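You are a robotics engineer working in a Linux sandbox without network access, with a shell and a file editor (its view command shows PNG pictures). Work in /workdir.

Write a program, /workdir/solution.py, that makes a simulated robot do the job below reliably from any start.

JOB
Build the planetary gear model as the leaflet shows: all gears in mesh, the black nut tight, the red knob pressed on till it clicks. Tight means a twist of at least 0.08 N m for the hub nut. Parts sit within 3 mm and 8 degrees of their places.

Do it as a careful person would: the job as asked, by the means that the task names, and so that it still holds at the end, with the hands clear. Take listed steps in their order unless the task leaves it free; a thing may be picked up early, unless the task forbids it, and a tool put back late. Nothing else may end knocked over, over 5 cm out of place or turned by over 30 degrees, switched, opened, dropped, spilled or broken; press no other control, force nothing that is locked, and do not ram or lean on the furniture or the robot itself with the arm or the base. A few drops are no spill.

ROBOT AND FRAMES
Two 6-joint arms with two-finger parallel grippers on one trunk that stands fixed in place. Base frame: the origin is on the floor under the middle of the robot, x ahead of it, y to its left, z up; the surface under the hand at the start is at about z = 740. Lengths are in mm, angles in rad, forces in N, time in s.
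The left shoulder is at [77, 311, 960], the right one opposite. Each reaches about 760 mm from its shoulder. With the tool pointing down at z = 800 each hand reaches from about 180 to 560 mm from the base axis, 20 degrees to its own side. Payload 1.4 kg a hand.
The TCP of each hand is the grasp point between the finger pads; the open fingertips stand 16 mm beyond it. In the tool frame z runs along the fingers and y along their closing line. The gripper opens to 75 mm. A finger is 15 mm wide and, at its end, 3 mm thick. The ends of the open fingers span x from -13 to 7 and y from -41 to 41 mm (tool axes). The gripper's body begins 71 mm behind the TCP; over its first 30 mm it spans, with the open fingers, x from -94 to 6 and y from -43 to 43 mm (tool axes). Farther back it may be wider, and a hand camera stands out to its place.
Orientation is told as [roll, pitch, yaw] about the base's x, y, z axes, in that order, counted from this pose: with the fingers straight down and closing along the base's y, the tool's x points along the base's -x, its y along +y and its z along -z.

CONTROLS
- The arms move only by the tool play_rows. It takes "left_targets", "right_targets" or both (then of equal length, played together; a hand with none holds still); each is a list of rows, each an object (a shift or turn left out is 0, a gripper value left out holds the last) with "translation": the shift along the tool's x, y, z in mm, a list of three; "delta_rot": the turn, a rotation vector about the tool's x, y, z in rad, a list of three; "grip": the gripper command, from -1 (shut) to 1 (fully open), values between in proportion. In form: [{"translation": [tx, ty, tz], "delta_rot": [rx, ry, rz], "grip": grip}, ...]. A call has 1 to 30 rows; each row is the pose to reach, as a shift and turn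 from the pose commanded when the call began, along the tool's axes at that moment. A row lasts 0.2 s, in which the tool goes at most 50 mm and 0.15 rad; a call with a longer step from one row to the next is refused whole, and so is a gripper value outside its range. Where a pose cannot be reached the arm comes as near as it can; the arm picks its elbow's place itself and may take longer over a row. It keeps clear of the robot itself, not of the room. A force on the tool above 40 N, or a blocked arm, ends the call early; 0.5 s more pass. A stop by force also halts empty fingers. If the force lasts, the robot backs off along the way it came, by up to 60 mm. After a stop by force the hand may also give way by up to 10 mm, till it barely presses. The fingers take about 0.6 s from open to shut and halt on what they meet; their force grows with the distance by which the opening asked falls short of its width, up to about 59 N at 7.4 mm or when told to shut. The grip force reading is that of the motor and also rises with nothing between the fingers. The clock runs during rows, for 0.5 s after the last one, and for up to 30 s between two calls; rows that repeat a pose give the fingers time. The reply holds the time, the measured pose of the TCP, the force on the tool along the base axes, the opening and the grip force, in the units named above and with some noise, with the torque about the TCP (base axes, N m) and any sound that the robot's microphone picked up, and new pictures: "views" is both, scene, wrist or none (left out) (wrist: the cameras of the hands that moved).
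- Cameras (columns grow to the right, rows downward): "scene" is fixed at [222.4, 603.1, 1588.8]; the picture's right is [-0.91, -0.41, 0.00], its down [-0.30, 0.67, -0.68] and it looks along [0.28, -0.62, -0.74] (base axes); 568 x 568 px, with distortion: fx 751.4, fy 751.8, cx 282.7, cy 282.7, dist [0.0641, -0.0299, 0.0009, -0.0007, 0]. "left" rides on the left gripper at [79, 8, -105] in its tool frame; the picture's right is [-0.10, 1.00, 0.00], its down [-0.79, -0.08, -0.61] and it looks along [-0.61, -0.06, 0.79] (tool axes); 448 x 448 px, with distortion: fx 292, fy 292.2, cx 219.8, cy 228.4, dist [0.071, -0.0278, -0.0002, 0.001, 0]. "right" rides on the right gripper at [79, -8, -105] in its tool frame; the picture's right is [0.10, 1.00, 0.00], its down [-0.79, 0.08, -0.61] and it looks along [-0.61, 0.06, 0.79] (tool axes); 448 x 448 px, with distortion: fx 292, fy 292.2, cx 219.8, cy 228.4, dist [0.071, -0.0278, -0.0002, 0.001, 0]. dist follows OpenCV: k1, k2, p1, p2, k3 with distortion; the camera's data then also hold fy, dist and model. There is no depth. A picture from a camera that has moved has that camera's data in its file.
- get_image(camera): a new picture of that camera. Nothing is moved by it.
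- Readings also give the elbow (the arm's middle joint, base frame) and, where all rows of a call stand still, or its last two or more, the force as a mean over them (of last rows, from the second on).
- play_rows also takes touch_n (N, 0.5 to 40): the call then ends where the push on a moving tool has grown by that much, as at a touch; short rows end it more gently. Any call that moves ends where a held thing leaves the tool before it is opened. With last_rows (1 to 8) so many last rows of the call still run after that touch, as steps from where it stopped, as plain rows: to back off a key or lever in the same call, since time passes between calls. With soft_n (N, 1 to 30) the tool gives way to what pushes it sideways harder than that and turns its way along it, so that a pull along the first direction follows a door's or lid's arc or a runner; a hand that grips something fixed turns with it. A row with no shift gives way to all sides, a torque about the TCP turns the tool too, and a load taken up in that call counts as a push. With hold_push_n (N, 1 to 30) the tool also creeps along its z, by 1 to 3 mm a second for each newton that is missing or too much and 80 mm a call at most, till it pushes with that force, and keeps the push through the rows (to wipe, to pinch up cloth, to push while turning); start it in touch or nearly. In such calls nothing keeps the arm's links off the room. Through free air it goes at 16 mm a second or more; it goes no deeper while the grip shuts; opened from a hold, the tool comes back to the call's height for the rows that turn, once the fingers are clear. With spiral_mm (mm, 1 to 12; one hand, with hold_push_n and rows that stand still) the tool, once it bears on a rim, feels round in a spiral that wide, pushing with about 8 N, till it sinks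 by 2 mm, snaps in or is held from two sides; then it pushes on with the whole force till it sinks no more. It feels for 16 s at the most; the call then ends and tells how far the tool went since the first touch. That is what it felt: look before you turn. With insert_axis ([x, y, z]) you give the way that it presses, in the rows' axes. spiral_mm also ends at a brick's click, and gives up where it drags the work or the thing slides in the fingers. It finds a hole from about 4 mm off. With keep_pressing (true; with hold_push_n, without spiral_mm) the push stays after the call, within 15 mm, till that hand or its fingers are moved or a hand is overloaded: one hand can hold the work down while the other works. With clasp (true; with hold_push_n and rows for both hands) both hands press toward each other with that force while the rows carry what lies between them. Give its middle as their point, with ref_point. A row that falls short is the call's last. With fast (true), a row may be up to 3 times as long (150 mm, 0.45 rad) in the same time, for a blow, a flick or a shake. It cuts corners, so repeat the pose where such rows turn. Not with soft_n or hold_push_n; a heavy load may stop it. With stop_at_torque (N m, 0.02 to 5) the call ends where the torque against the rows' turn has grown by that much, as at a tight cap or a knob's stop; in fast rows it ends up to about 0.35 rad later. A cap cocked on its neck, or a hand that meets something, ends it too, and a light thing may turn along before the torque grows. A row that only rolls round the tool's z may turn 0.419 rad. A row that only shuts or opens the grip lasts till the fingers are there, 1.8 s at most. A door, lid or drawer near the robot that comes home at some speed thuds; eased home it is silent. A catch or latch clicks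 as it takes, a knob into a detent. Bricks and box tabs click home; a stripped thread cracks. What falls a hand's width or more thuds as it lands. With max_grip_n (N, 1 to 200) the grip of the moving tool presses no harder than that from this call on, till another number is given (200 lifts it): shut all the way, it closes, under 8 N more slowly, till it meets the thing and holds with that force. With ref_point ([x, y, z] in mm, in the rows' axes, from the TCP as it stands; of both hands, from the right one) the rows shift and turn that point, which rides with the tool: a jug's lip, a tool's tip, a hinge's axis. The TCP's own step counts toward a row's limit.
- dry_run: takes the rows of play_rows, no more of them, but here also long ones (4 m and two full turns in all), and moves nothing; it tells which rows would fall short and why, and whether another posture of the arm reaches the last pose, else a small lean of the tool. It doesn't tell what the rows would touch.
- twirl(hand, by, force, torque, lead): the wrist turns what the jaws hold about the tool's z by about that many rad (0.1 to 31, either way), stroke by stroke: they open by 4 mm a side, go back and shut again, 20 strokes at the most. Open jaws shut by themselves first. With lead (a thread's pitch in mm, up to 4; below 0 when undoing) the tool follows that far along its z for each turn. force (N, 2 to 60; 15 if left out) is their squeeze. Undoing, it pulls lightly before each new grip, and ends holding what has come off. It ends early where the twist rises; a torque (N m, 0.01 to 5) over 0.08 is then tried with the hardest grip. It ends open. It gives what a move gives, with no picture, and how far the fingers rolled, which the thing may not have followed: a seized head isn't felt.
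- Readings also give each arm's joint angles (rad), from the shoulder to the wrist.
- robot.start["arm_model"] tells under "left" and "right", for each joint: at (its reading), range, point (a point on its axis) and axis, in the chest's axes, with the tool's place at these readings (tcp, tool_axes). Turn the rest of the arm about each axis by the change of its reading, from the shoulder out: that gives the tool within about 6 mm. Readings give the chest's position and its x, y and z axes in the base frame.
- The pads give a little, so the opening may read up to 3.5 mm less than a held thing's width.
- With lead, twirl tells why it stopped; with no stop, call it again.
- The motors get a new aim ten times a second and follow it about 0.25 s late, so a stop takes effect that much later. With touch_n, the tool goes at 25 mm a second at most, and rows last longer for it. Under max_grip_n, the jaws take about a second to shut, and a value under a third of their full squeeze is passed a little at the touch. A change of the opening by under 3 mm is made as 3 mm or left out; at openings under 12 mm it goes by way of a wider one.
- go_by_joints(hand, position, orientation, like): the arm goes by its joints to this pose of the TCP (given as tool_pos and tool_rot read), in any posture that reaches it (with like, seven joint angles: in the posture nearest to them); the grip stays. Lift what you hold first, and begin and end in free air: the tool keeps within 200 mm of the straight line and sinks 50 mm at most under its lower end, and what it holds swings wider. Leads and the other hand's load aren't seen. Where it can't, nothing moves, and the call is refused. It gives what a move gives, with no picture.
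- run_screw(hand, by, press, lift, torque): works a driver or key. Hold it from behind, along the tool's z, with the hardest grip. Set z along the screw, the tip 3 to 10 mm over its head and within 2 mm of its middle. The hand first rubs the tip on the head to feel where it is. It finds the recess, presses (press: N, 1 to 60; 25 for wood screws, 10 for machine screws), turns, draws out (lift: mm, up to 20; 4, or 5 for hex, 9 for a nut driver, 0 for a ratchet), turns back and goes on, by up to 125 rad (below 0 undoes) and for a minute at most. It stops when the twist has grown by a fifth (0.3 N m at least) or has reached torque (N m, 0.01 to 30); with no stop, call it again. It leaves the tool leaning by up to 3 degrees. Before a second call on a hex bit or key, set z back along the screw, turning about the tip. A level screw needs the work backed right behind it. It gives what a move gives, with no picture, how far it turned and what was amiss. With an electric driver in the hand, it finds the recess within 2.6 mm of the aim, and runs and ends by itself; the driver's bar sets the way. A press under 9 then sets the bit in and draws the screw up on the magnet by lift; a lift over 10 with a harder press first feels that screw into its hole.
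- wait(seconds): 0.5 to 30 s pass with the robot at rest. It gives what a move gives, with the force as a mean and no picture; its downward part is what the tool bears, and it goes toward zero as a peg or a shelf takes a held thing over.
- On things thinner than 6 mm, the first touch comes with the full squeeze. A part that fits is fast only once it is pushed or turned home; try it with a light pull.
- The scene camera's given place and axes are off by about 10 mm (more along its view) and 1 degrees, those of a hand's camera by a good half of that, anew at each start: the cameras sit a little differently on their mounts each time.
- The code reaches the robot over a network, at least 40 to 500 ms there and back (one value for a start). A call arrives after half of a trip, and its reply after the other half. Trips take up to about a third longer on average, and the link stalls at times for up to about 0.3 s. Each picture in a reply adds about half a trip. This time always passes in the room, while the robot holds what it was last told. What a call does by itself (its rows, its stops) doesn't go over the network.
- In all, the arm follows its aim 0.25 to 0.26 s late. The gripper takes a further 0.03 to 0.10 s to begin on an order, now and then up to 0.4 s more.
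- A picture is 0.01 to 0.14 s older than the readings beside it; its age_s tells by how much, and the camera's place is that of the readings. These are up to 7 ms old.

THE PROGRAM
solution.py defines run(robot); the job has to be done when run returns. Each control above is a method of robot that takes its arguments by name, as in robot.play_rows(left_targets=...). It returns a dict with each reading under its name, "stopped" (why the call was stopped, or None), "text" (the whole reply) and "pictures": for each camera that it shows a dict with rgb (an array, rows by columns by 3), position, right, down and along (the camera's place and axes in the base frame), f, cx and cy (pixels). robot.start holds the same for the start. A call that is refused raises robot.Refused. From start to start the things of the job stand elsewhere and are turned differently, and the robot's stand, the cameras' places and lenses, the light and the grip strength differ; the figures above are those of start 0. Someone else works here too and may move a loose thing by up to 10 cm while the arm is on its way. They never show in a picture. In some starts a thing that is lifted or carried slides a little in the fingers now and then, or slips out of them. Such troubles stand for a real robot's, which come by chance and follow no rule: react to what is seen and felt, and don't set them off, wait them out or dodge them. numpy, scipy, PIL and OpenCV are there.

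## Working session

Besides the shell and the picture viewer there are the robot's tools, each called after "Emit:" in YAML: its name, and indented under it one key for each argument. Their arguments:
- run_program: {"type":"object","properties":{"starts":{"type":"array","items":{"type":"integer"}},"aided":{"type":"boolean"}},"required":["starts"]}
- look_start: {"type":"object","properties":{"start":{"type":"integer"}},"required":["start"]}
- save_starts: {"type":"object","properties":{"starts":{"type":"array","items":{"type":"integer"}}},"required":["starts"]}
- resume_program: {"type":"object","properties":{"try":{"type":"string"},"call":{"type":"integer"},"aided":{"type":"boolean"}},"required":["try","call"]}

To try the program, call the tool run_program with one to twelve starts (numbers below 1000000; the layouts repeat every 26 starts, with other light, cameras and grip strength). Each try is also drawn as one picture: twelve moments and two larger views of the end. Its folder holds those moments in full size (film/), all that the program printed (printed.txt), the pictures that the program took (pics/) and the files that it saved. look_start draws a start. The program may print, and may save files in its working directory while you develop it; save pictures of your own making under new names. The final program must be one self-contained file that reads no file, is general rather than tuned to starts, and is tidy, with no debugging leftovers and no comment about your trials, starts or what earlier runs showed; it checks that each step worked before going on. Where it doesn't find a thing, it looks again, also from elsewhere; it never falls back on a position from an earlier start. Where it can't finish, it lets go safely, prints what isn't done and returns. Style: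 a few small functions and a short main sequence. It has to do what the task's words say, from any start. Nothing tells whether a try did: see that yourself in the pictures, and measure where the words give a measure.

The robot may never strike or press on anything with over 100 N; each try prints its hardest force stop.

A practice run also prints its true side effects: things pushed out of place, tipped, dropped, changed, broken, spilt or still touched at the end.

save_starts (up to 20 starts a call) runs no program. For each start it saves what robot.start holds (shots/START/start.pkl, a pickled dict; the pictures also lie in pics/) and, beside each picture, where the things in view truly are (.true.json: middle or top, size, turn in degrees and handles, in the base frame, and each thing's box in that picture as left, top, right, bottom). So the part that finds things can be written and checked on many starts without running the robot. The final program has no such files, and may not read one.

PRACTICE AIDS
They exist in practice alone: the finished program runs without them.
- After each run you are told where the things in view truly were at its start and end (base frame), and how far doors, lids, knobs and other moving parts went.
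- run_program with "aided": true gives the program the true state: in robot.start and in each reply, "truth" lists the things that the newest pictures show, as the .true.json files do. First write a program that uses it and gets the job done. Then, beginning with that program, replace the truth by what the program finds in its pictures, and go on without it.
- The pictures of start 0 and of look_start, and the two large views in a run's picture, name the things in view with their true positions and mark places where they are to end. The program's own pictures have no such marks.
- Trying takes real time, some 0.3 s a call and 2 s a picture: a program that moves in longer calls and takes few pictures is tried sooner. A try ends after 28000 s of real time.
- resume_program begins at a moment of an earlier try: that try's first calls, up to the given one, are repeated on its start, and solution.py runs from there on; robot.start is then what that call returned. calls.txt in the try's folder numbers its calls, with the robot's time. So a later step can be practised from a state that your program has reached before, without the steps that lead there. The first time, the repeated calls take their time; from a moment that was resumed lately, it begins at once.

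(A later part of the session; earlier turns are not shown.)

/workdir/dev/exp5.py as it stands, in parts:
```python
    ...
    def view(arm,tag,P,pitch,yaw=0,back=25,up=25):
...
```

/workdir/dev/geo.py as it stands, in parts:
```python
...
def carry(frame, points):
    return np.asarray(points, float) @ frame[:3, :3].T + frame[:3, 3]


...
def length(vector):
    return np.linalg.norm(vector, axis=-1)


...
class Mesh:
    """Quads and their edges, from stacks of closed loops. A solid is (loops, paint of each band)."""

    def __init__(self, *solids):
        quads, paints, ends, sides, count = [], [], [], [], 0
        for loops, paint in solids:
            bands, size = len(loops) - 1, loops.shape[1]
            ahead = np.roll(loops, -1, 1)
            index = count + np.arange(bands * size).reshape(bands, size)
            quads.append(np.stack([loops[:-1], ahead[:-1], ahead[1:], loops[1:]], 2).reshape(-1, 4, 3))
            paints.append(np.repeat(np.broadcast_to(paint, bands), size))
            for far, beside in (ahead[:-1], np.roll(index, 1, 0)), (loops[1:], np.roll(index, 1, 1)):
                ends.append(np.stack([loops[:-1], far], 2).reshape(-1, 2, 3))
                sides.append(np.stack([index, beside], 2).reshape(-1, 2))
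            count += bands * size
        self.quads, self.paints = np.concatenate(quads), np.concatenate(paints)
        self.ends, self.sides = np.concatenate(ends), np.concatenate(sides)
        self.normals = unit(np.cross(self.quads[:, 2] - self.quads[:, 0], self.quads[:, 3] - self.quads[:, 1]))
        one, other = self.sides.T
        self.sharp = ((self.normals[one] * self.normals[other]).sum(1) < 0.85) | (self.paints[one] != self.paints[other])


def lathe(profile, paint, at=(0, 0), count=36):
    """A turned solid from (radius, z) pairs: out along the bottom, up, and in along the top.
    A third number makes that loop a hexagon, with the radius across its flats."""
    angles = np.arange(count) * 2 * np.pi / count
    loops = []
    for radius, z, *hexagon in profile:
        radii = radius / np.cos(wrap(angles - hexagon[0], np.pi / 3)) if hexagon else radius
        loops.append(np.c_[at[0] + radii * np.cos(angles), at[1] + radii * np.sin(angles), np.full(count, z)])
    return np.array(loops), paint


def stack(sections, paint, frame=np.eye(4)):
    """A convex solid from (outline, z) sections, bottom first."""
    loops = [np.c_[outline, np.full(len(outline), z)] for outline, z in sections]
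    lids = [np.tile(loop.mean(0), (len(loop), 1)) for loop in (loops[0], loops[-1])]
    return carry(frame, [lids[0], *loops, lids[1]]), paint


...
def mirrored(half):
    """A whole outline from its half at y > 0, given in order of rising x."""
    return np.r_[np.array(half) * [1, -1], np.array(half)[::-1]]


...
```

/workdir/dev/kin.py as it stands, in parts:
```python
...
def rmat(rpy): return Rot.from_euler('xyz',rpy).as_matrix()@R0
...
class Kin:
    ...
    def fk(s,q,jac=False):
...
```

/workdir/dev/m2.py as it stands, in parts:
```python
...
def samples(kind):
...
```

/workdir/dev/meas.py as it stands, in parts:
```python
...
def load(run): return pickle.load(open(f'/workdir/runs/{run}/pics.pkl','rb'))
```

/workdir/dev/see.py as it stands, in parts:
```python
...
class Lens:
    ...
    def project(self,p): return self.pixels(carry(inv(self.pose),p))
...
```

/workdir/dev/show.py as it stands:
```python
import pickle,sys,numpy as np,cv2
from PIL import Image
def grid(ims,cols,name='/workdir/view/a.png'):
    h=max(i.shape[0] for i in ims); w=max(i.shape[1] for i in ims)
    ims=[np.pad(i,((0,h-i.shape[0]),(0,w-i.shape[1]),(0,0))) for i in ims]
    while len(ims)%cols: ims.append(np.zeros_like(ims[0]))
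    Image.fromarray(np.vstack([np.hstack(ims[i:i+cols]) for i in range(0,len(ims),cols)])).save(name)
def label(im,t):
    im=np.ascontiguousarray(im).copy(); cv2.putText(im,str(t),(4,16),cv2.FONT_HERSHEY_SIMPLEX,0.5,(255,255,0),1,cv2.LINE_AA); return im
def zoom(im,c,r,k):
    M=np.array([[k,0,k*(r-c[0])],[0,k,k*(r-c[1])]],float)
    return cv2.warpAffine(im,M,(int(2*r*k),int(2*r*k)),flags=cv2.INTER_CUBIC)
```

```bash
cd /workdir/dev; cat > mc.py <<'E'
from m2 import *
import glob,json
def chroma(rgb):
    l=np.log(cv2.GaussianBlur(rgb.astype(np.float32),(0,0),0.8)+8); return np.stack([l[...,0]-l[...,1],l[...,2]-l[...,1],l.mean(-1)],-1)
def woodof(c):
    w=np.array([0.22,-0.5]); s=c[::4,::4].reshape(-1,3); s=s[s[:,2]>4.2]
    for r in(0.25,0.15,0.1):
        m=length(s[:,:2]-w)<r; w=np.median(s[m,:2],0)
    return np.r_[w,np.median(s[m,2])]
W=[];S={}
col={'planet':(255,120,0),'sun':(255,255,0),'keeper':(255,255,255),'crank':(0,255,0),'nut':(160,0,200),'knob':(255,0,0),'ring':(60,120,255),'base':(0,200,200),'wood':(150,110,60)}
for kind in 'planet sun keeper crank nut knob ring base'.split():
    P,fr=pickle.load(open(f'fit_{kind}.pkl','rb')); fr=dict(fr); m=getattr(models,kind)(**P)
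    for v,t in samples(kind):
        if kind=='ring' and 'start0' not in v.name: continue
        c=chroma(v.rgb); w=woodof(c); W.append(w)
        mask=np.zeros((448,448),np.uint8)
        for q in v.project(carry(fr[v.name],m.quads)): cv2.fillConvexPoly(mask,np.round(q).astype(np.int32),1)
        mask[180:]=0
        inner=cv2.erode(mask,np.ones((5,5)))>0; S.setdefault(kind,[]).append((c[inner]-w)[::max(1,inner.sum()//300)])
        outer=(cv2.dilate(mask,np.ones((25,25)))>0)&(cv2.dilate(mask,np.ones((7,7)))==0); outer[175:]=0; S.setdefault('wood',[]).append((c[outer]-w)[::max(1,outer.sum()//100)])
W=np.array(W); print('wood',W.mean(0),W.std(0),W.min(0),W.max(0))
im=np.zeros((700,1400,3),np.uint8)
for k in ['wood']+[k for k in S if k!='wood']:
    s=np.concatenate(S[k]); print(k,np.round(np.percentile(s,[5,50,95],axis=0).T,2).tolist())
    for a,b,l in s:
        cv2.circle(im,(int(350+a*200),int(350-b*200)),1,col[k],-1)
        cv2.circle(im,(int(1200+l*200),int(350-b*200)),1,col[k],-1)
grid([im],1)
E
python mc.py
```

```text
wood [ 0.23041639 -0.396371    4.818906  ] [0.02502305 0.03384404 0.10864506] [ 0.16585922 -0.4566903   4.6001673 ] [ 0.279171  -0.3268118  5.042044 ]
wood [[-0.03, 0.01, 0.05], [-0.06, 0.0, 0.05], [-0.62, -0.25, 0.01]]
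planet [[0.44, 0.51, 0.65], [-0.51, -0.34, -0.17], [-1.51, -0.62, -0.4]]
sun [[-0.04, -0.0, 0.06], [-1.03, -0.82, -0.6], [-1.22, -0.53, -0.22]]
keeper [[-0.21, -0.2, -0.09], [0.23, 0.34, 0.36], [-0.69, 0.27, 0.44]]
crank [[-1.12, -0.95, -0.53], [-0.35, -0.22, -0.15], [-1.55, -0.75, -0.58]]
nut [[-0.24, -0.11, 0.04], [-0.05, 0.26, 0.44], [-1.78, -1.35, -1.06]]
knob [[0.52, 0.74, 0.93], [0.02, 0.19, 0.34], [-1.67, -0.98, -0.38]]
ring [[-0.79, -0.75, -0.34], [0.83, 0.99, 1.02], [-1.47, -0.45, -0.39]]
base [[-0.27, -0.22, -0.19], [0.35, 0.39, 0.45], [-0.62, -0.27, -0.12]]
```

View /workdir/view/a.png

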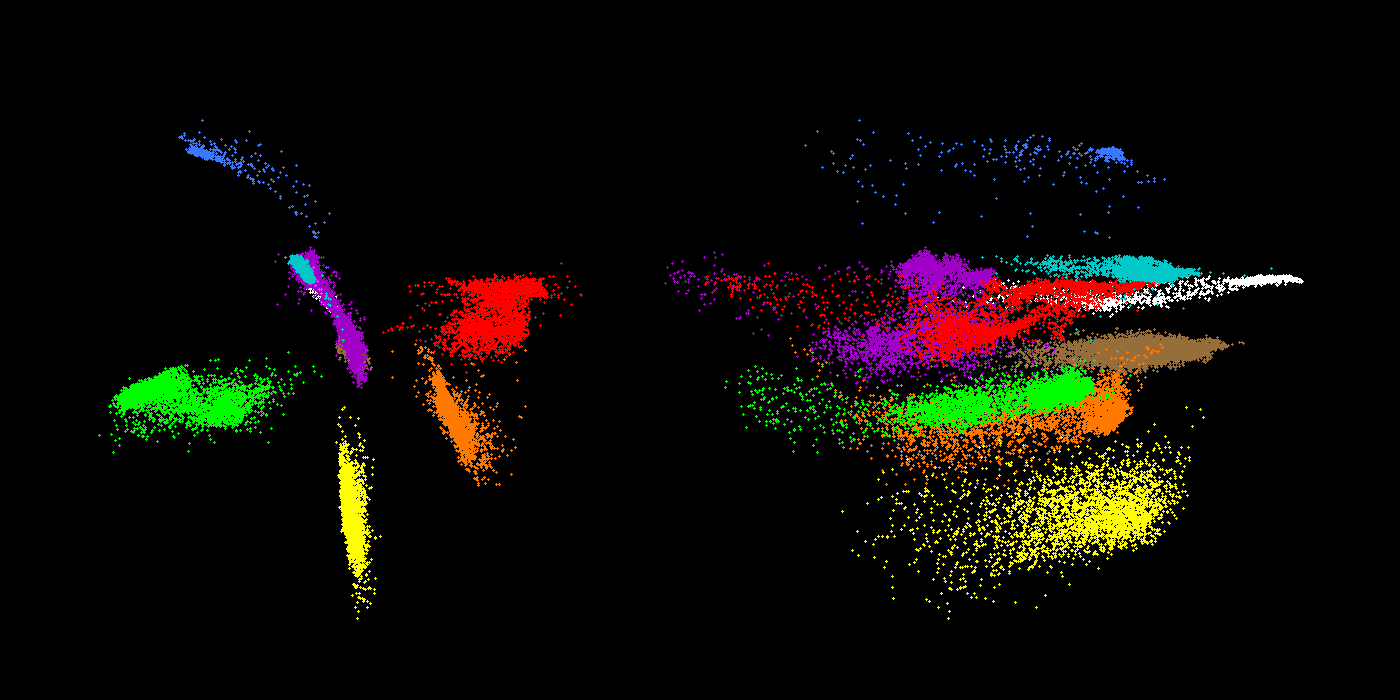

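```bash
cd /workdir/dev; cat > /tmp/v.py <<'E'
import sys; sys.path.insert(0,'/workdir/dev')
from meas import *
from kin import *
np.set_printoptions(precision=3,suppress=True,linewidth=200)
for n in (0,5):
  s=pickle.load(open(f'../shots/{n}/start.pkl','rb')); print(s['chest position'])
  for side in('left','right'):
    k=Kin(s,side); p,R,Jc,P=k.fk(np.array([0,0,np.pi/2,np.pi/2,np.pi/2,0]),True)
    print(side,'\n',np.c_[P,Jc[3:].T,k.rng],'\n',p,R.ravel())
A=load('006_start0'); B=load('008_start0'); C=load('010_start12')
br=lambda im,g=0.6:(255*(im/255.)**g).astype(np.uint8)
grid([zoom(A[11][1]['rgb'],(125,65),62,3.6),zoom(br(B[12][1]['rgb']),(224,200),45,4.96),zoom(br(B[14][1]['rgb']),(224,200),45,4.96),zoom(br(B[16][1]['rgb'],.8),(224,200),200,1.116),
  zoom(A[16][1]['rgb'],(235,100),150,1.488),zoom(C[22][1]['rgb'],(224,110),150,1.488),zoom(C[21][1]['rgb'],(224,110),150,1.488),B[0][1]['rgb'][:446,:446]],4)
E
python /tmp/v.py
```

```text
[-0.0, 0.0, 960.2]
left 
 [[  60.     300.     919.1      0.       0.      -1.      -2.583    3.019]
 [  80.034  299.956  960.      -0.       1.       0.      -1.536    2.059]
 [  79.969  299.945 1223.998   -0.       1.      -0.       0.035    3.054]
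 [ 324.989  300.021 1284.029   -0.       1.      -0.      -1.536    1.536]
 [ 364.467  300.02  1210.08     1.       0.       0.       0.035    3.107]
 [ 325.017  299.952 1174.714   -0.      -0.       1.      -2.059    2.059]] 
 [ 281.007  299.987 1043.754] [-1. -0.  0. -0.  1.  0. -0.  0. -1.]
right 
 [[  60.    -300.     919.1      0.       0.       1.      -2.583    3.019]
 [  80.019 -300.021  960.      -0.       1.       0.      -1.536    2.059]
 [  79.986 -299.965 1223.966   -0.       1.       0.       0.035    3.054]
 [ 324.972 -299.991 1284.051   -0.       1.      -0.      -1.536    1.536]
 [ 364.435 -300.009 1209.982   -1.      -0.      -0.       0.035    3.107]
 [ 324.943 -300.03  1174.747    0.       0.      -1.      -2.059    2.059]] 
 [ 281.005 -299.973 1043.684] [-1. -0.  0. -0.  1. -0. -0. -0. -1.]
[-0.1, -0.1, 960.0]
left 
 [[  60.     300.     919.1      0.       0.      -1.      -2.583    3.019]
 [  80.038  299.947  960.       0.       1.       0.      -1.536    2.059]
 [  79.963  299.974 1223.947    0.       1.       0.       0.035    3.054]
 [ 325.015  299.982 1284.025    0.       1.      -0.      -1.536    1.536]
 [ 364.534  300.004 1210.036    1.      -0.       0.       0.035    3.107]
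 [ 325.004  300.052 1174.7     -0.      -0.       1.      -2.059    2.059]] 
 [ 281.013  299.976 1043.752] [-1. -0.  0. -0.  1.  0. -0.  0. -1.]
right 
 [[  60.    -300.     919.1      0.       0.       1.      -2.583    3.019]
 [  79.965 -299.961  960.       0.       1.       0.      -1.536    2.059]
 [  79.997 -299.959 1223.98     0.       1.       0.       0.035    3.054]
 [ 324.984 -299.948 1284.028    0.       1.       0.      -1.536    1.536]
 [ 364.449 -300.052 1210.024   -1.       0.      -0.       0.035    3.107]
 [ 325.032 -299.992 1174.723    0.       0.      -1.      -2.059    2.059]] 
 [ 280.991 -299.96  1043.693] [-1.  0.  0.  0.  1.  0. -0.  0. -1.]
```

View /workdir/view/a.png

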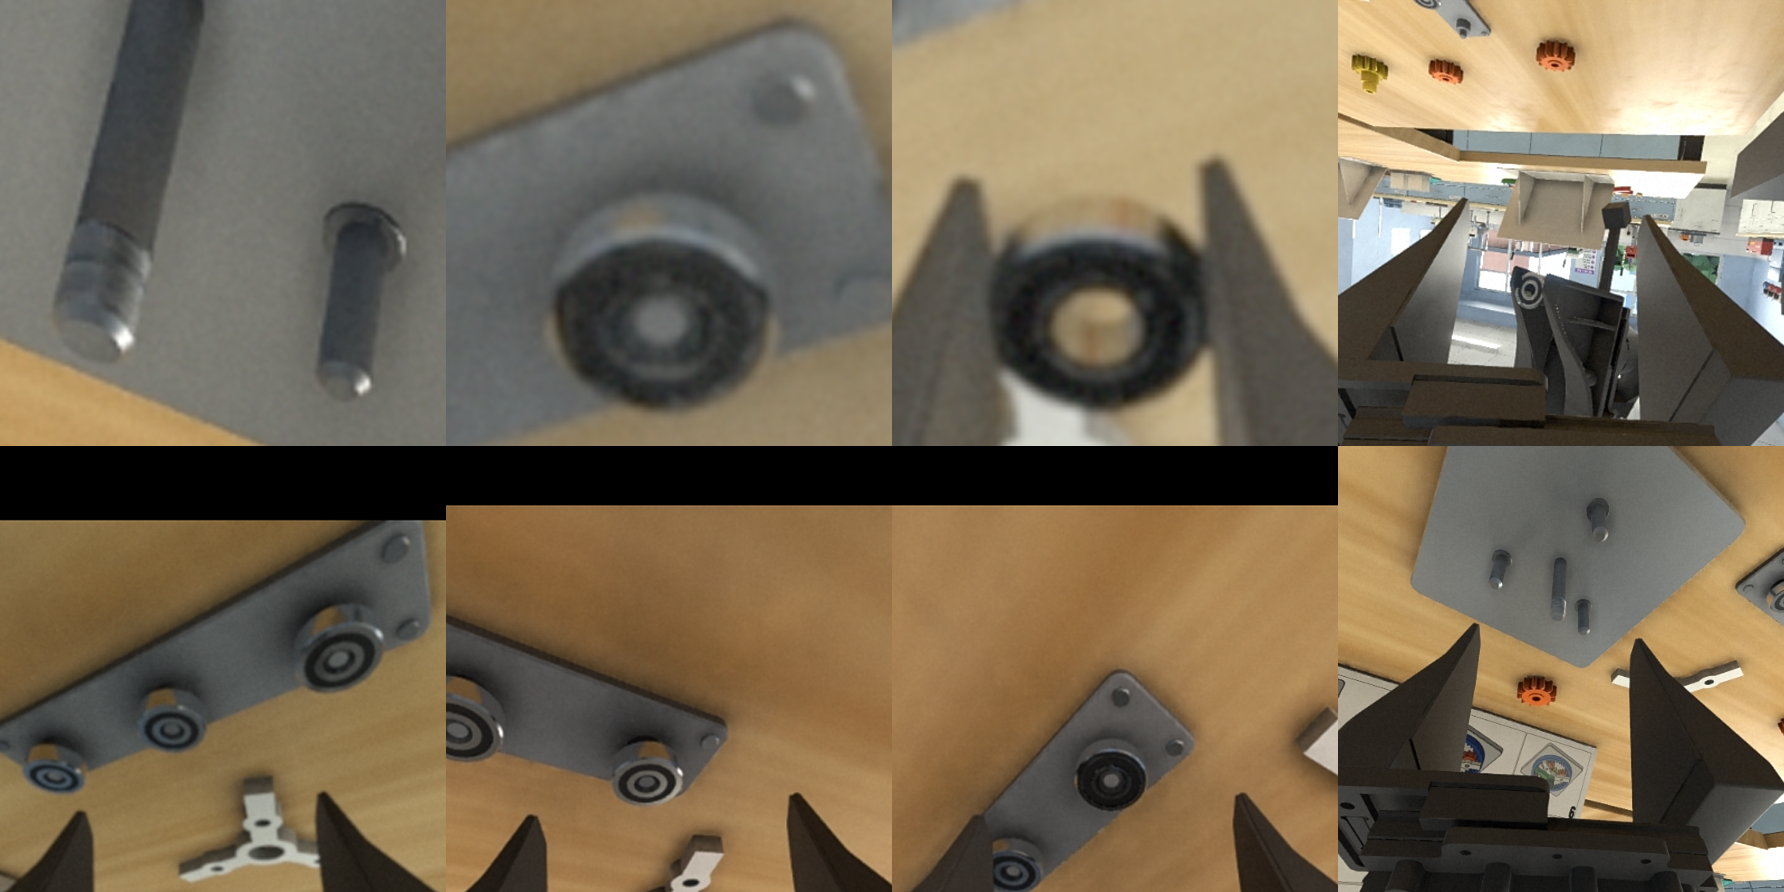

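```bash
mkdir -p /workdir/src; cd /workdir/src; python - <<'E'
import pickle,glob,numpy as np,json
c=[];z=set()
for f in glob.glob('../shots/*/start.pkl'):
    s=pickle.load(open(f,'rb')); c.append(s['chest position'])
    for t in json.load(open(f.replace('start.pkl','pics/000_scene.true.json')))['things']:
        if t['name']=='gear base': z.add(t['foot_top_z'][0])
print(np.min(c,0),np.max(c,0),z, s.keys())
E
cat > a_geo.py <<'E'
"""Builds the planetary gear model: every part is found, gripped, lined up and checked by the hand cameras."""
import cv2
import numpy as np
from scipy import ndimage
from scipy.optimize import least_squares
from scipy.spatial.transform import Rotation


# ---------------------------------------------------------------- frames (4 x 4 matrices; mm and rad)

def turn(vector):
    return cv2.Rodrigues(np.array(vector, float))[0]


def turn_of(frame):
    return Rotation.from_matrix(frame[:3, :3]).as_rotvec()


def pose(position=(0, 0, 0), rotation=np.eye(3)):
    frame = np.eye(4)
    frame[:3, :3], frame[:3, 3] = rotation, position
    return frame


def flat(x=0.0, y=0.0, z=0.0, yaw=0.0):
    return pose([x, y, z], turn([0, 0, yaw]))


def tipped(pitch):
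    return pose(rotation=turn([0, pitch, 0]))


def inv(frame):
    return pose(-frame[:3, :3].T @ frame[:3, 3], frame[:3, :3].T)


def carry(frame, points):
    return np.asarray(points, float) @ frame[:3, :3].T + frame[:3, 3]


def nudged(frame, step):
    """The frame shifted by step[:3] and turned about its own origin by step[3:], both in outer axes."""
    return pose(frame[:3, 3] + step[:3], turn(step[3:]) @ frame[:3, :3])


def gap(start, end):
    """The step that nudges start onto end."""
    return np.r_[end[:3, 3] - start[:3, 3], turn_of(end[:3, :3] @ start[:3, :3].T)]


def raised(frame, height):
    return flat(z=height) @ frame


def yaw_of(frame):
    return np.arctan2(frame[1, 0], frame[0, 0])


def tilt_of(frame):
    return np.arccos(np.clip(frame[2, 2], -1, 1))


def wrap(angle, period=2 * np.pi):
    return (angle + period / 2) % period - period / 2


def length(vector):
    return np.linalg.norm(vector, axis=-1)


def unit(vector):
    return vector / np.maximum(length(vector), 1e-9)[..., None]


def circle(count, period=2 * np.pi):
    return np.arange(count) * period / count


E
cat > b_shape.py <<'E'
# ---------------------------------------------------------------- shapes

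WOOD, GREY, WHITE, BLACK, ORANGE, YELLOW, BLUE, GREEN, RED, STEEL = range(10)


class Mesh:
    """Quads and their edges, from stacks of closed loops. A solid is (loops, paint of each band)."""

    def __init__(self, *solids):
        quads, paints, ends, sides, count = [], [], [], [], 0
        for loops, paint in solids:
            bands, size = len(loops) - 1, loops.shape[1]
            ahead = np.roll(loops, -1, 1)
            index = count + np.arange(bands * size).reshape(bands, size)
            quads.append(np.stack([loops[:-1], ahead[:-1], ahead[1:], loops[1:]], 2).reshape(-1, 4, 3))
            paints.append(np.repeat(np.broadcast_to(paint, bands), size))
            for far, beside in (ahead[:-1], np.roll(index, 1, 0)), (loops[1:], np.roll(index, 1, 1)):
                ends.append(np.stack([loops[:-1], far], 2).reshape(-1, 2, 3))
                sides.append(np.stack([index, beside], 2).reshape(-1, 2))
            count += bands * size
        self.solids = solids
        self.quads, self.paints = np.concatenate(quads), np.concatenate(paints)
        self.ends, self.sides = np.concatenate(ends), np.concatenate(sides)
        self.normals = unit(np.cross(self.quads[:, 2] - self.quads[:, 0], self.quads[:, 3] - self.quads[:, 1]))
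        one, other = self.sides.T
        self.sharp = ((self.normals[one] * self.normals[other]).sum(1) < 0.8) | (self.paints[one] != self.paints[other])


def joined(placed):
    return Mesh(*[(carry(frame, loops), paint) for mesh, frame in placed for loops, paint in mesh.solids])


def lathe(profile, paint, at=(0, 0), count=36):
    """A turned solid from (radius, z) pairs: out along the bottom, up, and in along the top.
    A negative radius stands for a hexagon of that half width."""
    angles = circle(count)
    loops = []
    for radius, z in profile:
        radii = radius if radius >= 0 else -radius / np.cos(wrap(angles - np.pi / 6, np.pi / 3))
        loops.append(np.c_[at[0] + radii * np.cos(angles), at[1] + radii * np.sin(angles), np.full(count, z)])
    return np.array(loops), paint


def stack(sections, paint, yaw=0.0):
    """A solid from (convex outline, z) sections, bottom first."""
    loops = [np.c_[outline, np.full(len(outline), z)] for outline, z in sections]
    lids = [np.tile(loop.mean(0), (len(loop), 1)) for loop in (loops[0], loops[-1])]
    return carry(flat(yaw=yaw), [lids[0], *loops, lids[1]]), paint


def slab(outline, bottom, top, paint, yaw=0.0):
    return stack([(outline, bottom), (outline, top)], paint, yaw)


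def mirrored(*half):
    """A whole outline from its half at y > 0, given in order of rising x."""
    return np.r_[np.array(half) * [1, -1], np.array(half)[::-1]]


def rounded(half_x, half_y, radius):
    angles = np.linspace(0, np.pi / 2, 6)
    corner = np.c_[half_x - radius + radius * np.cos(angles), half_y - radius + radius * np.sin(angles)]
    return np.r_[corner, corner[::-1] * [-1, 1], -corner, corner[::-1] * [1, -1]]


def teeth(count, outline, height, taper, paint):
    thin = outline * [1, 0.2]
    sections = [(thin, 0), (outline, taper), (outline, height - taper), (thin, height)]
    return [stack(sections, paint, yaw) for yaw in circle(count)]


E
cat > d_see.py <<'E'
# ---------------------------------------------------------------- pictures

# Colours as log(red / green), log(blue / green) and log brightness, each less that of the table's wood.
SAMPLES = [(WOOD, 0, 0, 0), (WOOD, 0.01, 0, -0.55), (GREY, -0.22, 0.39, -0.3), (WHITE, -0.2, 0.34, 0.4),
           (BLACK, -0.2, 0.37, -1.3), (BLACK, 0, 0.05, -1.45), (ORANGE, 0.5, -0.33, -0.5), (ORANGE, 0.55, -0.33, -1.2),
           (YELLOW, 0, -0.75, -0.4), (YELLOW, 0, -0.75, -1.1), (BLUE, -0.72, 0.98, -0.5), (BLUE, -0.45, 0.85, -1.2),
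           (GREEN, -0.95, -0.22, -0.7), (GREEN, -0.6, -0.25, -1.3), (RED, 0.8, 0.28, -0.6), (RED, 0.68, 0.1, -1.2)]
# MAY_LOOK[paint, colour]: how well a colour seen in a picture suits a paint in light, shade or mirror.
MAY_LOOK = np.eye(10, 9)
MAY_LOOK[[GREY, GREY, WHITE, BLACK, STEEL, STEEL, STEEL], [WHITE, BLACK, GREY, GREY, GREY, WHITE, BLACK]] = 0.8
MAY_LOOK[[ORANGE, YELLOW, BLUE, GREEN, RED, STEEL], [BLACK, BLACK, BLACK, BLACK, BLACK, WOOD]] = 0.4


def colours_of(rgb):
    logs = np.log(cv2.GaussianBlur(rgb.astype(np.float32), (0, 0), 0.7) + 8)
    tone = np.stack([logs[..., 0] - logs[..., 1], logs[..., 2] - logs[..., 1], logs.mean(2)], 2)
    some, wood = tone[::3, ::3].reshape(-1, 3), np.array([0.23, -0.4, 4.8])
    for spread in 0.2, 0.12, 0.08:
        alike = (length(some[:, :2] - wood[:2]) < spread) & (some[:, 2] > 4.2)
        if alike.sum() > 200:
            wood = np.median(some[alike], 0)
    samples, weight = np.array(SAMPLES), np.float32([1, 1, 0.45])
    points = (samples[:, 1:] + wood).astype(np.float32) * weight
    return samples[:, 0].astype(np.uint8)[((tone * weight) @ points.T - (points ** 2).sum(1) / 2).argmax(2)]


class View:
    """A picture, its lens, where the camera stood, and the known things that hide parts of it."""

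    def __init__(self, picture):
        self.rgb = picture["rgb"]
        self.light = (self.rgb.astype(np.float32) / 255) ** 2.2
        self.colours = colours_of(self.rgb)
        self.focal = np.array([picture["f"], picture["fy"]])
        self.centre = np.array([picture["cx"], picture["cy"]])
        self.dist = picture["dist"]
        axes = Rotation.from_matrix(np.c_[picture["right"], picture["down"], picture["along"]])
        self.pose = pose(picture["position"], axes.as_matrix())
        self.blockers = []

    def pixels(self, local):
        x, y = np.moveaxis(local[..., :2] / np.maximum(local[..., 2:], 1.0), -1, 0)
        k1, k2, p1, p2, _ = self.dist
        r2 = np.minimum(x * x + y * y, 1.5)
        gain = 1 + k1 * r2 + k2 * r2 * r2 + np.clip(2 * p1 * y + 2 * p2 * x, -0.01, 0.01)
        return np.stack([x * gain + p2 * r2, y * gain + p1 * r2], -1) * self.focal + self.centre

    def project(self, points):
        return self.pixels(carry(inv(self.pose), points))

    def shadow(self, placed):
        """The pixels that these meshes cover."""
        mask = np.zeros(self.colours.shape, np.uint8)
        for mesh, frame in placed:
            for quad in np.clip(self.project(carry(frame, mesh.quads)) * 4, -9000, 9000).round().astype(np.int32):
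                cv2.fillConvexPoly(mask, quad, 1, shift=2)
        return mask


def first_hits(rays, placed):
    """Depth, normal and paint of the nearest face on each ray, all in the camera's frame."""
    depth, normal, paint = np.full(len(rays), 1e5), np.zeros((len(rays), 3)), np.full(len(rays), -1)
    for mesh, frame in placed:
        quads, normals = carry(frame, mesh.quads), mesh.normals @ frame[:3, :3].T
        level = (normals * quads[:, 0]).sum(1)
        front = np.flatnonzero(level < -1e-6)
        spots = quads[front, :, :2] / np.maximum(quads[front, :, 2:], 1.0)
        (left, top), (right, bottom) = spots.min(1).T, spots.max(1).T
        ray, face = np.nonzero((rays[:, :1] > left) & (rays[:, :1] < right) & (rays[:, 1:2] > top) & (rays[:, 1:2] < bottom))
        walls = np.cross(quads[front], np.roll(quads[front], -1, 1))
        inside = (np.einsum("nkj,nj->nk", walls[face], rays[ray]) <= 1e-9).all(1)
        ray, face = ray[inside], front[face[inside]]
        reach = level[face] / (rays[ray] * normals[face]).sum(1)
        np.minimum.at(depth, ray, reach)
        first = reach <= depth[ray]
        normal[ray[first]], paint[ray[first]] = normals[face[first]], mesh.paints[face[first]]
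    return depth, normal, paint


class Edges:
    """Points on those edges of a mesh that a view should show, and the edges that it does show beside them."""

    def __init__(self, view, mesh, frame, others=(), spacing=2.0):
        self.view, local = view, inv(view.pose) @ frame
        facing = ((mesh.quads[:, 0] - inv(local)[:3, 3]) * mesh.normals).sum(1) < 0
        one, other = facing[mesh.sides.T]
        ends = carry(local, mesh.ends)
        index = np.flatnonzero(((one != other) | (mesh.sharp & one)) & (ends[:, :, 2] > 30).all(1))
        marks = np.r_[0, np.cumsum(length(np.diff(view.pixels(ends[index]), axis=1)[:, 0]))]
        steps = np.arange(0.5, marks[-1], max(spacing, marks[-1] / 2500))
        which = np.searchsorted(marks, steps) - 1
        share, index = ((steps - marks[which]) / np.diff(marks)[which])[:, None], index[which]
        points = ends[index, 0] * (1 - share) + ends[index, 1] * share
        at, across = view.pixels(points), unit(np.cross(ends[index, 0], ends[index, 1]) * [1, 1, 0])
        placed = [(m, inv(view.pose) @ f) for m, f in [(mesh, frame), *others, *view.blockers]]
        rays = np.concatenate([points / points[:, 2:] + side * across * 0.1 / view.focal[0] for side in (-1, 1)])
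        depth, normal, paint = [np.array(np.split(found, 2)) for found in first_hits(rays, placed)]
        differ = (np.abs(depth[0] - depth[1]) > 1.5) | (paint[0] != paint[1]) | ((normal[0] * normal[1]).sum(1) < 0.8)
        keep = differ & (depth.min(0) > points[:, 2] - 1) & ((at > 3) & (at < len(view.rgb) - 4)).all(1)
        self.at, self.across, self.paints = at[keep], across[keep, :2], paint[:, keep]
        self.points = carry(view.pose, points[keep])
        self.index, self.share = index[keep], share[keep]  # dev

    def slopes(self, frame):
        """Pixels across each edge for each component of a nudge of the frame."""
        here = self.view.project(self.points)
        gain = np.stack([((self.view.project(self.points + 0.01 * axis) - here) * self.across).sum(1) * 100 for axis in np.eye(3)], 1)
        return np.c_[gain, np.cross(self.points - frame[:3, 3], gain)]

    def seen(self, reach):
        """Offsets of the picture's edges across each point, and how well each suits in contrast and colours."""
        steps = np.arange(-reach - 2, reach + 2.1, 0.5)
        lines = (self.at[:, None] + steps[:, None] * self.across[:, None]).astype(np.float32)
        along = (self.across[:, None, ::-1] * [0.8, -0.8]).astype(np.float32)
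        light = sum(cv2.remap(self.view.light, lines + side * along, None, cv2.INTER_CUBIC, borderMode=cv2.BORDER_REPLICATE)
                    for side in (-1, 0, 1)) / 3
        slope = length(ndimage.gaussian_filter1d(light, 1.3, axis=1, order=1))
        before, here, after = slope[:, 3:-5], slope[:, 4:-4], slope[:, 5:-3]
        peak = (here > before) & (here >= after)
        contrast = here / (np.abs(light[:, 4:-4]).mean(2) + 0.01) ** 0.55
        colours = cv2.remap(self.view.colours, lines, None, cv2.INTER_NEAREST, borderMode=cv2.BORDER_REPLICATE)
        strength = peak * contrast ** 2 / (contrast ** 2 + 0.035 ** 2)
        for (paint, opposite), side in zip((self.paints, self.paints[::-1]), (colours[:, :-8], colours[:, 8:])):
            suits = np.where(paint[:, None] < 0, 1 - (side == opposite[:, None]), MAY_LOOK[paint[:, None], side])
            strength = strength * (0.25 + 0.75 * suits)
        return steps[4:-4] + peak * 0.25 * (before - after) / np.minimum(before - 2 * here + after, -1e-9), strength


def fit(views, mesh, frame, doubt, others=(), widths=(4, 2, 1, 0.7)):
    """The frame in which the mesh's edges best lie on those of the views, and how much of them was found.
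    The doubt is that of the first guess, as a nudge."""
    guess, prior = frame, np.diag(1 / np.array(doubt, float) ** 2)
    for width in widths:
        edges = [found for found in (Edges(view, mesh, frame, others) for view in views) if len(found.at)]
        if not edges:
            return frame, 0.0
        slopes = np.concatenate([found.slopes(frame) for found in edges])
        offsets, strength = map(np.concatenate, zip(*(found.seen(np.ceil(3 * width)) for found in edges)))
        step, back = np.zeros(6), prior @ gap(frame, guess)
        for _ in range(8):
            pull = strength * np.exp(-0.5 * ((offsets - (slopes @ step)[:, None]) / width) ** 2)
            support = pull.sum(1) / (pull.sum(1) + 0.3)
            weighted = slopes.T * support / (2 * width) ** 2
            step = np.linalg.solve(weighted @ slopes + prior, weighted @ ((pull * offsets).sum(1) / (pull.sum(1) + 1e-9)) + back)
        frame = nudged(frame, step)
    return frame, support.mean()


E
cat > e_kin.py <<'E'
# ---------------------------------------------------------------- the arms' geometry

DOWN = np.diag([-1.0, 1, -1, 1])
UPPER_ARM, FOREARM, WRIST, HAND = 264.0, np.array([245.0, 60.0]), 74.0, np.array([44.0, 0, 166.3])
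# Joints are counted so that both arms share them: swing, shoulder, elbow, pitch, lean, roll.
LOW_LIMITS, HIGH_LIMITS = np.array([-2.5, -1.45, -1.05, -3.0, -1.45, -2.0]), np.array([2.5, 2.0, 1.4, -0.1, 1.45, 2.0])


def tool_of(foot, joints):
    """The tool's frame, for an arm whose swing axis passes through foot at the shoulder's height."""
    swing, shoulder, elbow, pitch, lean, roll = joints
    return (flat(*foot, swing) @ flat(20) @ tipped(shoulder) @ flat(z=UPPER_ARM) @ tipped(elbow) @ flat(FOREARM[0], 0, FOREARM[1])
            @ tipped(pitch) @ flat(z=-WRIST) @ pose(rotation=turn([lean, 0, 0])) @ flat(yaw=roll) @ DOWN @ flat(*HAND))


def joints_of(foot, tools):
    """The joints for one or many tool frames, and how far (rad) they are inside their limits."""
    x, y, z = np.moveaxis(tools[..., :3, 3] - tools[..., :3, :3] @ HAND - foot, -1, 0)
    swing, axes = np.arctan2(y, x), (tools @ DOWN)[..., :3, :3]
    cos, sin = np.cos(swing)[..., None], np.sin(swing)[..., None]
    out, side = cos * axes[..., 0, :] + sin * axes[..., 1, :], cos * axes[..., 1, :] - sin * axes[..., 0, :]
    slope = np.arctan2(out[..., 2], axes[..., 2, 2])
    ahead, up = np.hypot(x, y) - 20 + WRIST * np.sin(slope), z + WRIST * np.cos(slope)
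    fore = length(FOREARM)
    bend = np.arccos(np.clip((ahead ** 2 + up ** 2 - UPPER_ARM ** 2 - fore ** 2) / (2 * UPPER_ARM * fore), -1, 1))
    shoulder = np.arctan2(ahead, up) - np.arctan2(fore * np.sin(bend), UPPER_ARM + fore * np.cos(bend))
    elbow = bend - np.arctan2(*FOREARM)
    lean, roll = -np.arcsin(np.clip(side[..., 2], -1, 1)), np.arctan2(side[..., 0], side[..., 1])
    joints = np.stack([swing, shoulder, elbow, slope - shoulder - elbow, lean, roll], -1)
    return joints, np.minimum(joints - LOW_LIMITS, HIGH_LIMITS - joints).min(-1)


E
cat > ../dev/lib.py <<'E'
import os,sys,glob,pickle,time
os.environ['OMP_NUM_THREADS']='1'; os.environ['OPENBLAS_NUM_THREADS']='1'
exec(compile(''.join(open(f).read() for f in sorted(glob.glob('/workdir/src/[a-y]_*.py'))),'src','exec'))
from show import *
cv2.setNumThreads(1)
np.set_printoptions(precision=2,suppress=True,linewidth=200)
def load(run): return pickle.load(open(f'/workdir/runs/{run}/pics.pkl','rb'))
def overlay(view,items,others=(),size=400,r=None,bright=1.0):
    at=np.concatenate([Edges(view,m,f,others,spacing=1.2).at for m,f in items])
    if not len(at): at=np.array([[0,0],[447,447.]])
    c=(at.max(0)+at.min(0))/2; r=r or (at.max(0)-at.min(0)).max()/2+6; k=size/2/r
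    im=cv2.warpAffine((255*(view.rgb/255.)**bright).astype(np.uint8),np.array([[k,0,k*(r-c[0])],[0,k,k*(r-c[1])]]),(size,size),flags=cv2.INTER_CUBIC)
    for u,v in (at-c+r)*k: cv2.circle(im,(int(u*16),int(v*16)),11,(0,255,255),-1,cv2.LINE_AA,4)
    return im
PAL=np.uint8([(200,160,95),(128,128,128),(255,255,255),(0,0,0),(255,110,0),(255,255,0),(0,60,255),(0,200,0),(255,0,0),(0,255,255)])
E
cd ../dev; python - <<'E'
from lib import *
from kin import *
s=pickle.load(open('../shots/0/start.pkl','rb'))
for side,sg in(('left',-1),('right',1)):
    k=Kin(s,side); foot=np.array([60,-300*sg,960.])
    for i in range(3):
        q=k.at+np.random.uniform(-.4,.4,6); p,R=k.fk(q)
        j=(q-[0,0,np.pi/2,np.pi/2,np.pi/2,0])*[sg,1,1,1,-sg,-sg]
        T=tool_of(foot,j); print(gap(T,pose(p,R)),joints_of(foot,T)[0]-j,joints_of(foot,T)[1])
E
```

```text
[-3.000e-01 -2.000e-01  9.598e+02] [3.000e-01 3.000e-01 9.602e+02] {740.0} dict_keys(['stopped', 'text', 'time', 'left_tool_pos', 'left_tool_rot', 'left_ft_force', 'left_torque', 'left_opening', 'left_gripper_force', 'left_joint angles', 'left_elbow', 'right_tool_pos', 'right_tool_rot', 'right_ft_force', 'right_torque', 'right_opening', 'right_gripper_force', 'right_joint angles', 'right_elbow', 'chest position', 'chest axes', 'pictures', 'arm_model'])
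[ 0.02  0.02  0.07  0.   -0.    0.  ] [-0. -0.  0.  0.  0.  0.] 0.4388496266552998
[ 0.03 -0.    0.07  0.   -0.    0.  ] [-0. -0.  0.  0.  0.  0.] 0.48991164011501553
[ 0.05  0.01  0.04  0.   -0.    0.  ] [-0.  0. -0.  0. -0.  0.] 0.5316438572552676
[ 0.04  0.   -0.02  0.   -0.    0.  ] [-0.  0. -0.  0.  0.  0.] -0.1528550854133546
[ 0.06  0.03 -0.03  0.   -0.    0.  ] [ 0. -0.  0.  0.  0.  0.] 0.565286214304296
[ 0.04  0.04  0.04  0.   -0.    0.  ] [-0. -0.  0. -0. -0.  0.] 0.6019080026221132
```

```bash
cd /workdir/dev; cat >> lib.py <<'E'
from kin import rmat
def toolread(o,side): return pose(o[side+'_tool_pos'],rmat(o[side+'_tool_rot']))
def refine(fn,P,free,groups,its=(2,1.5,1,1,0.7,0.7),ps=1.0,smooth=None):
    """groups: dict(views,frame,sig); fn(P,view)->Mesh"""
    P=dict(P); P0=dict(P); n=len(free); N=n+6*len(groups); F0=[g['frame'] for g in groups]
    for width in its:
        data=[]; cache={}
        for i,g in enumerate(groups):
            for v in g['views']:
                key=round(getattr(v,'opening',0),1)
                if key not in cache: cache[key]=fn(P,v),[fn(dict(P,**{k:P[k]+1e-3}),v) for k in free]
                mesh,dm=cache[key]; f=g['frame']
                e=Edges(v,mesh,f,spacing=1.5)
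                if not len(e.at): continue
                off,st=e.seen(np.ceil(3*width)); Jm=np.zeros((len(off),N)); Jm[:,n+6*i:n+6*i+6]=e.slopes(f)
                for j,m in enumerate(dm):
                    x=m.ends[e.index]; Jm[:,j]=((v.project(carry(f,x[:,0]*(1-e.share)+x[:,1]*e.share))-e.at)*e.across).sum(1)/1e-3
                data.append((Jm,off,st))
        Jm,off,st=[np.concatenate(x) for x in zip(*data)]
        prior=np.diag(1/np.r_[np.full(n,ps),np.concatenate([g['sig'] for g in groups])]**2); step=np.zeros(N)
        back=np.r_[[P0[k]-P[k] for k in free],np.concatenate([gap(g['frame'],g.get('prior',f)) for g,f in zip(groups,F0)])]
        for _ in range(8):
            pull=st*np.exp(-0.5*((off-(Jm@step)[:,None])/width)**2); w=pull.sum(1)/(pull.sum(1)+.3); t=(pull*off).sum(1)/(pull.sum(1)+1e-9)
            step=np.linalg.solve(Jm.T*w@Jm/width**2+prior,Jm.T*w@t/width**2+prior@back)
        for j,k in enumerate(free): P[k]+=step[j]
        for i,g in enumerate(groups): g['frame']=nudged(g['frame'],step[n+6*i:n+6*i+6])
    print(' '.join('%s=%.2f'%(k,P[k]) for k in free),'w %.2f rms %.2f'%(w.mean(),np.sqrt((w*(t-Jm@step)**2).sum()/w.sum())))
    return P
def rays_of(v,px):
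    K=np.array([[v.focal[0],0,v.centre[0]],[0,v.focal[1],v.centre[1]],[0,0,1]])
    return np.c_[cv2.undistortPoints(np.array(px,float).reshape(-1,1,2),K,np.array(v.dist,float)).reshape(-1,2),np.ones(len(px))]
E
cat > mf.py <<'E'
from lib import *
ZS=[16,14,8,0,-12,-28,-45]
P={'gap':0.0}
for i,(b,t,f) in enumerate(zip([-2,-7,-12,-17,-25,-38,-55],[2.3,2.8,3.7,6,11,18,24],[5,6.5,6.5,6.5,6.5,6.5,6.5])):
    P[f'b{i}']=b; P[f't{i}']=t; P[f'f{i}']=f
def fingers(P,v):
    s=[]
    for sg in(1,-1):
        sec=[]
        for i,z in list(enumerate(ZS))[::-1]:
            lo,hi=sorted([sg*(v.opening/2+P['gap']),sg*(v.opening/2+P['gap']+P[f't{i}'])])
            sec.append((np.array([[P[f'b{i}'],lo],[P[f'f{i}'],lo],[P[f'f{i}'],hi],[P[f'b{i}'],hi]]),z))
        s.append(stack(sec,BLACK))
    return Mesh(*s)
BODY=Mesh(slab(mirrored((-90,80),(9,80)),-90,-44,BLACK))
def tips(v):
    g=cv2.GaussianBlur(v.light.mean(2),(0,0),0.7)
    dark=g<0.45*np.median(g[100:200])+0.5*np.median(g[400:])
    lab,n=ndimage.label(dark); m=lab==np.bincount(lab[380:].ravel())[1:].argmax()+1
    out=[]
    for a,b in((90,224),(224,360)):
        ys,xs=np.nonzero(m[150:,a:b]); y=ys.min(); out.append([xs[ys<=y+1].mean()+a,y+150])
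    return np.array(out)
def get_groups():
  groups=[]
  for r in ['010_start12','010_start22','010_start24','011_start0','011_start1','011_start12','011_start22']:
    A=load(r)
    for side in('right','left'):
        g=[]
        for tag,pic,o in A:
            if tag=='finger' and o['side']==side and o[side+'_opening']>5:
                v=View(pic); v.opening=o[side+'_opening']; v.pose=inv(toolread(o,side))@v.pose; v.blockers=[(BODY,np.eye(4))]; g.append(v)
        for v in g: v.pose=g[0].pose
        v=g[0]; d=rays_of(v,tips(v))@v.pose[:3,:3].T; d=d/d[:,2:]; p=(v.pose[:3,3]+d*77.5/abs(d[0,1]-d[1,1])).mean(0)
        groups.append(dict(views=g,frame=pose(p-[5,0,16]),prior=np.eye(4),sig=[4,4,4,.01,.01,.01],name=r+side))
  return groups
if __name__=='__main__':
    groups=get_groups()
    print(np.array([g['frame'][:3,3] for g in groups]).T)
    groups=[g for g in groups if length(g['frame'][:3,3])<25]
    free=['gap']+[f'{c}{i}' for c in 'bt' for i in range(7)]+['f0','f1']
    P=refine(fingers,P,free,groups,its=(3,3,2,1.5,1,1,.7,.7),ps=1.5)
    for g in groups: print(g['name'],g['frame'][:3,3],np.degrees(turn_of(g['frame'])))
    print(np.mean([g['frame'][:3,3] for g in groups],0))
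    pickle.dump({g['name']:g['frame'] for g in groups},open('mounts.pkl','wb'))
    grid([overlay(v,[(fingers(P,v),g['frame'])],size=600,bright=0.6)[110:490] for g in groups[:2]+groups[-1:] for v in (g['views'][0],g['views'][-1])],3)
E
time python mf.py
```

```text
[[ -2.6    5.57   5.9    4.51   4.7    2.16   8.14  14.35   7.64 -62.92  -2.92   5.91   6.49   4.5 ]
 [ -1.35  -0.55   1.92   2.21   5.14   1.06   0.15   1.87  -1.28  27.51  -1.12  -1.36   1.91   2.34]
 [  5.78 -10.97  -4.5   -7.82  -2.23  -6.18   0.9   -3.41  -5.38 199.52   5.76 -10.77  -4.38  -7.97]]
gap=0.28 b0=-3.68 b1=-6.92 b2=-12.45 b3=-19.27 b4=-26.62 b5=-37.62 b6=-55.00 t0=2.45 t1=2.48 t2=3.76 t3=5.15 t4=7.06 t5=13.41 t6=20.40 f0=4.16 f1=6.83 w 0.40 rms 0.30
010_start12right [-5.03 -1.06  9.15] [ 0.21 -0.85  0.16]
010_start12left [ 3.19 -0.91 -7.81] [-0.13 -0.48  0.02]
010_start22right [ 3.74  2.23 -1.52] [ 0.04 -0.24 -0.43]
010_start22left [ 2.19  1.83 -4.91] [-0.24 -0.37 -0.05]
010_start24right [2.43 5.32 0.86] [-0.24 -0.37  0.61]
010_start24left [ 0.28  0.8  -3.69] [ 0.07 -1.09  0.3 ]
011_start0right [5.86 0.36 4.21] [-0.13 -0.95  0.21]
011_start0left [11.23  3.2  -2.19] [ 1.35 -0.98  0.16]
011_start1right [ 5.31 -0.86 -2.16] [ 0.35 -0.38 -0.26]
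011_start12right [-5.19 -0.84  9.39] [ 0.17 -0.95  0.07]
011_start12left [ 3.56 -1.69 -7.67] [-0.2  -0.34 -0.01]
011_start22right [ 4.3   2.15 -1.21] [ 0.04 -0.2  -0.58]
011_start22left [ 2.28  1.91 -5.19] [-0.41 -0.22 -0.22]
[ 2.63  0.96 -0.98]
real	0m4.763s
user	0m4.327s
sys	0m0.326s
```

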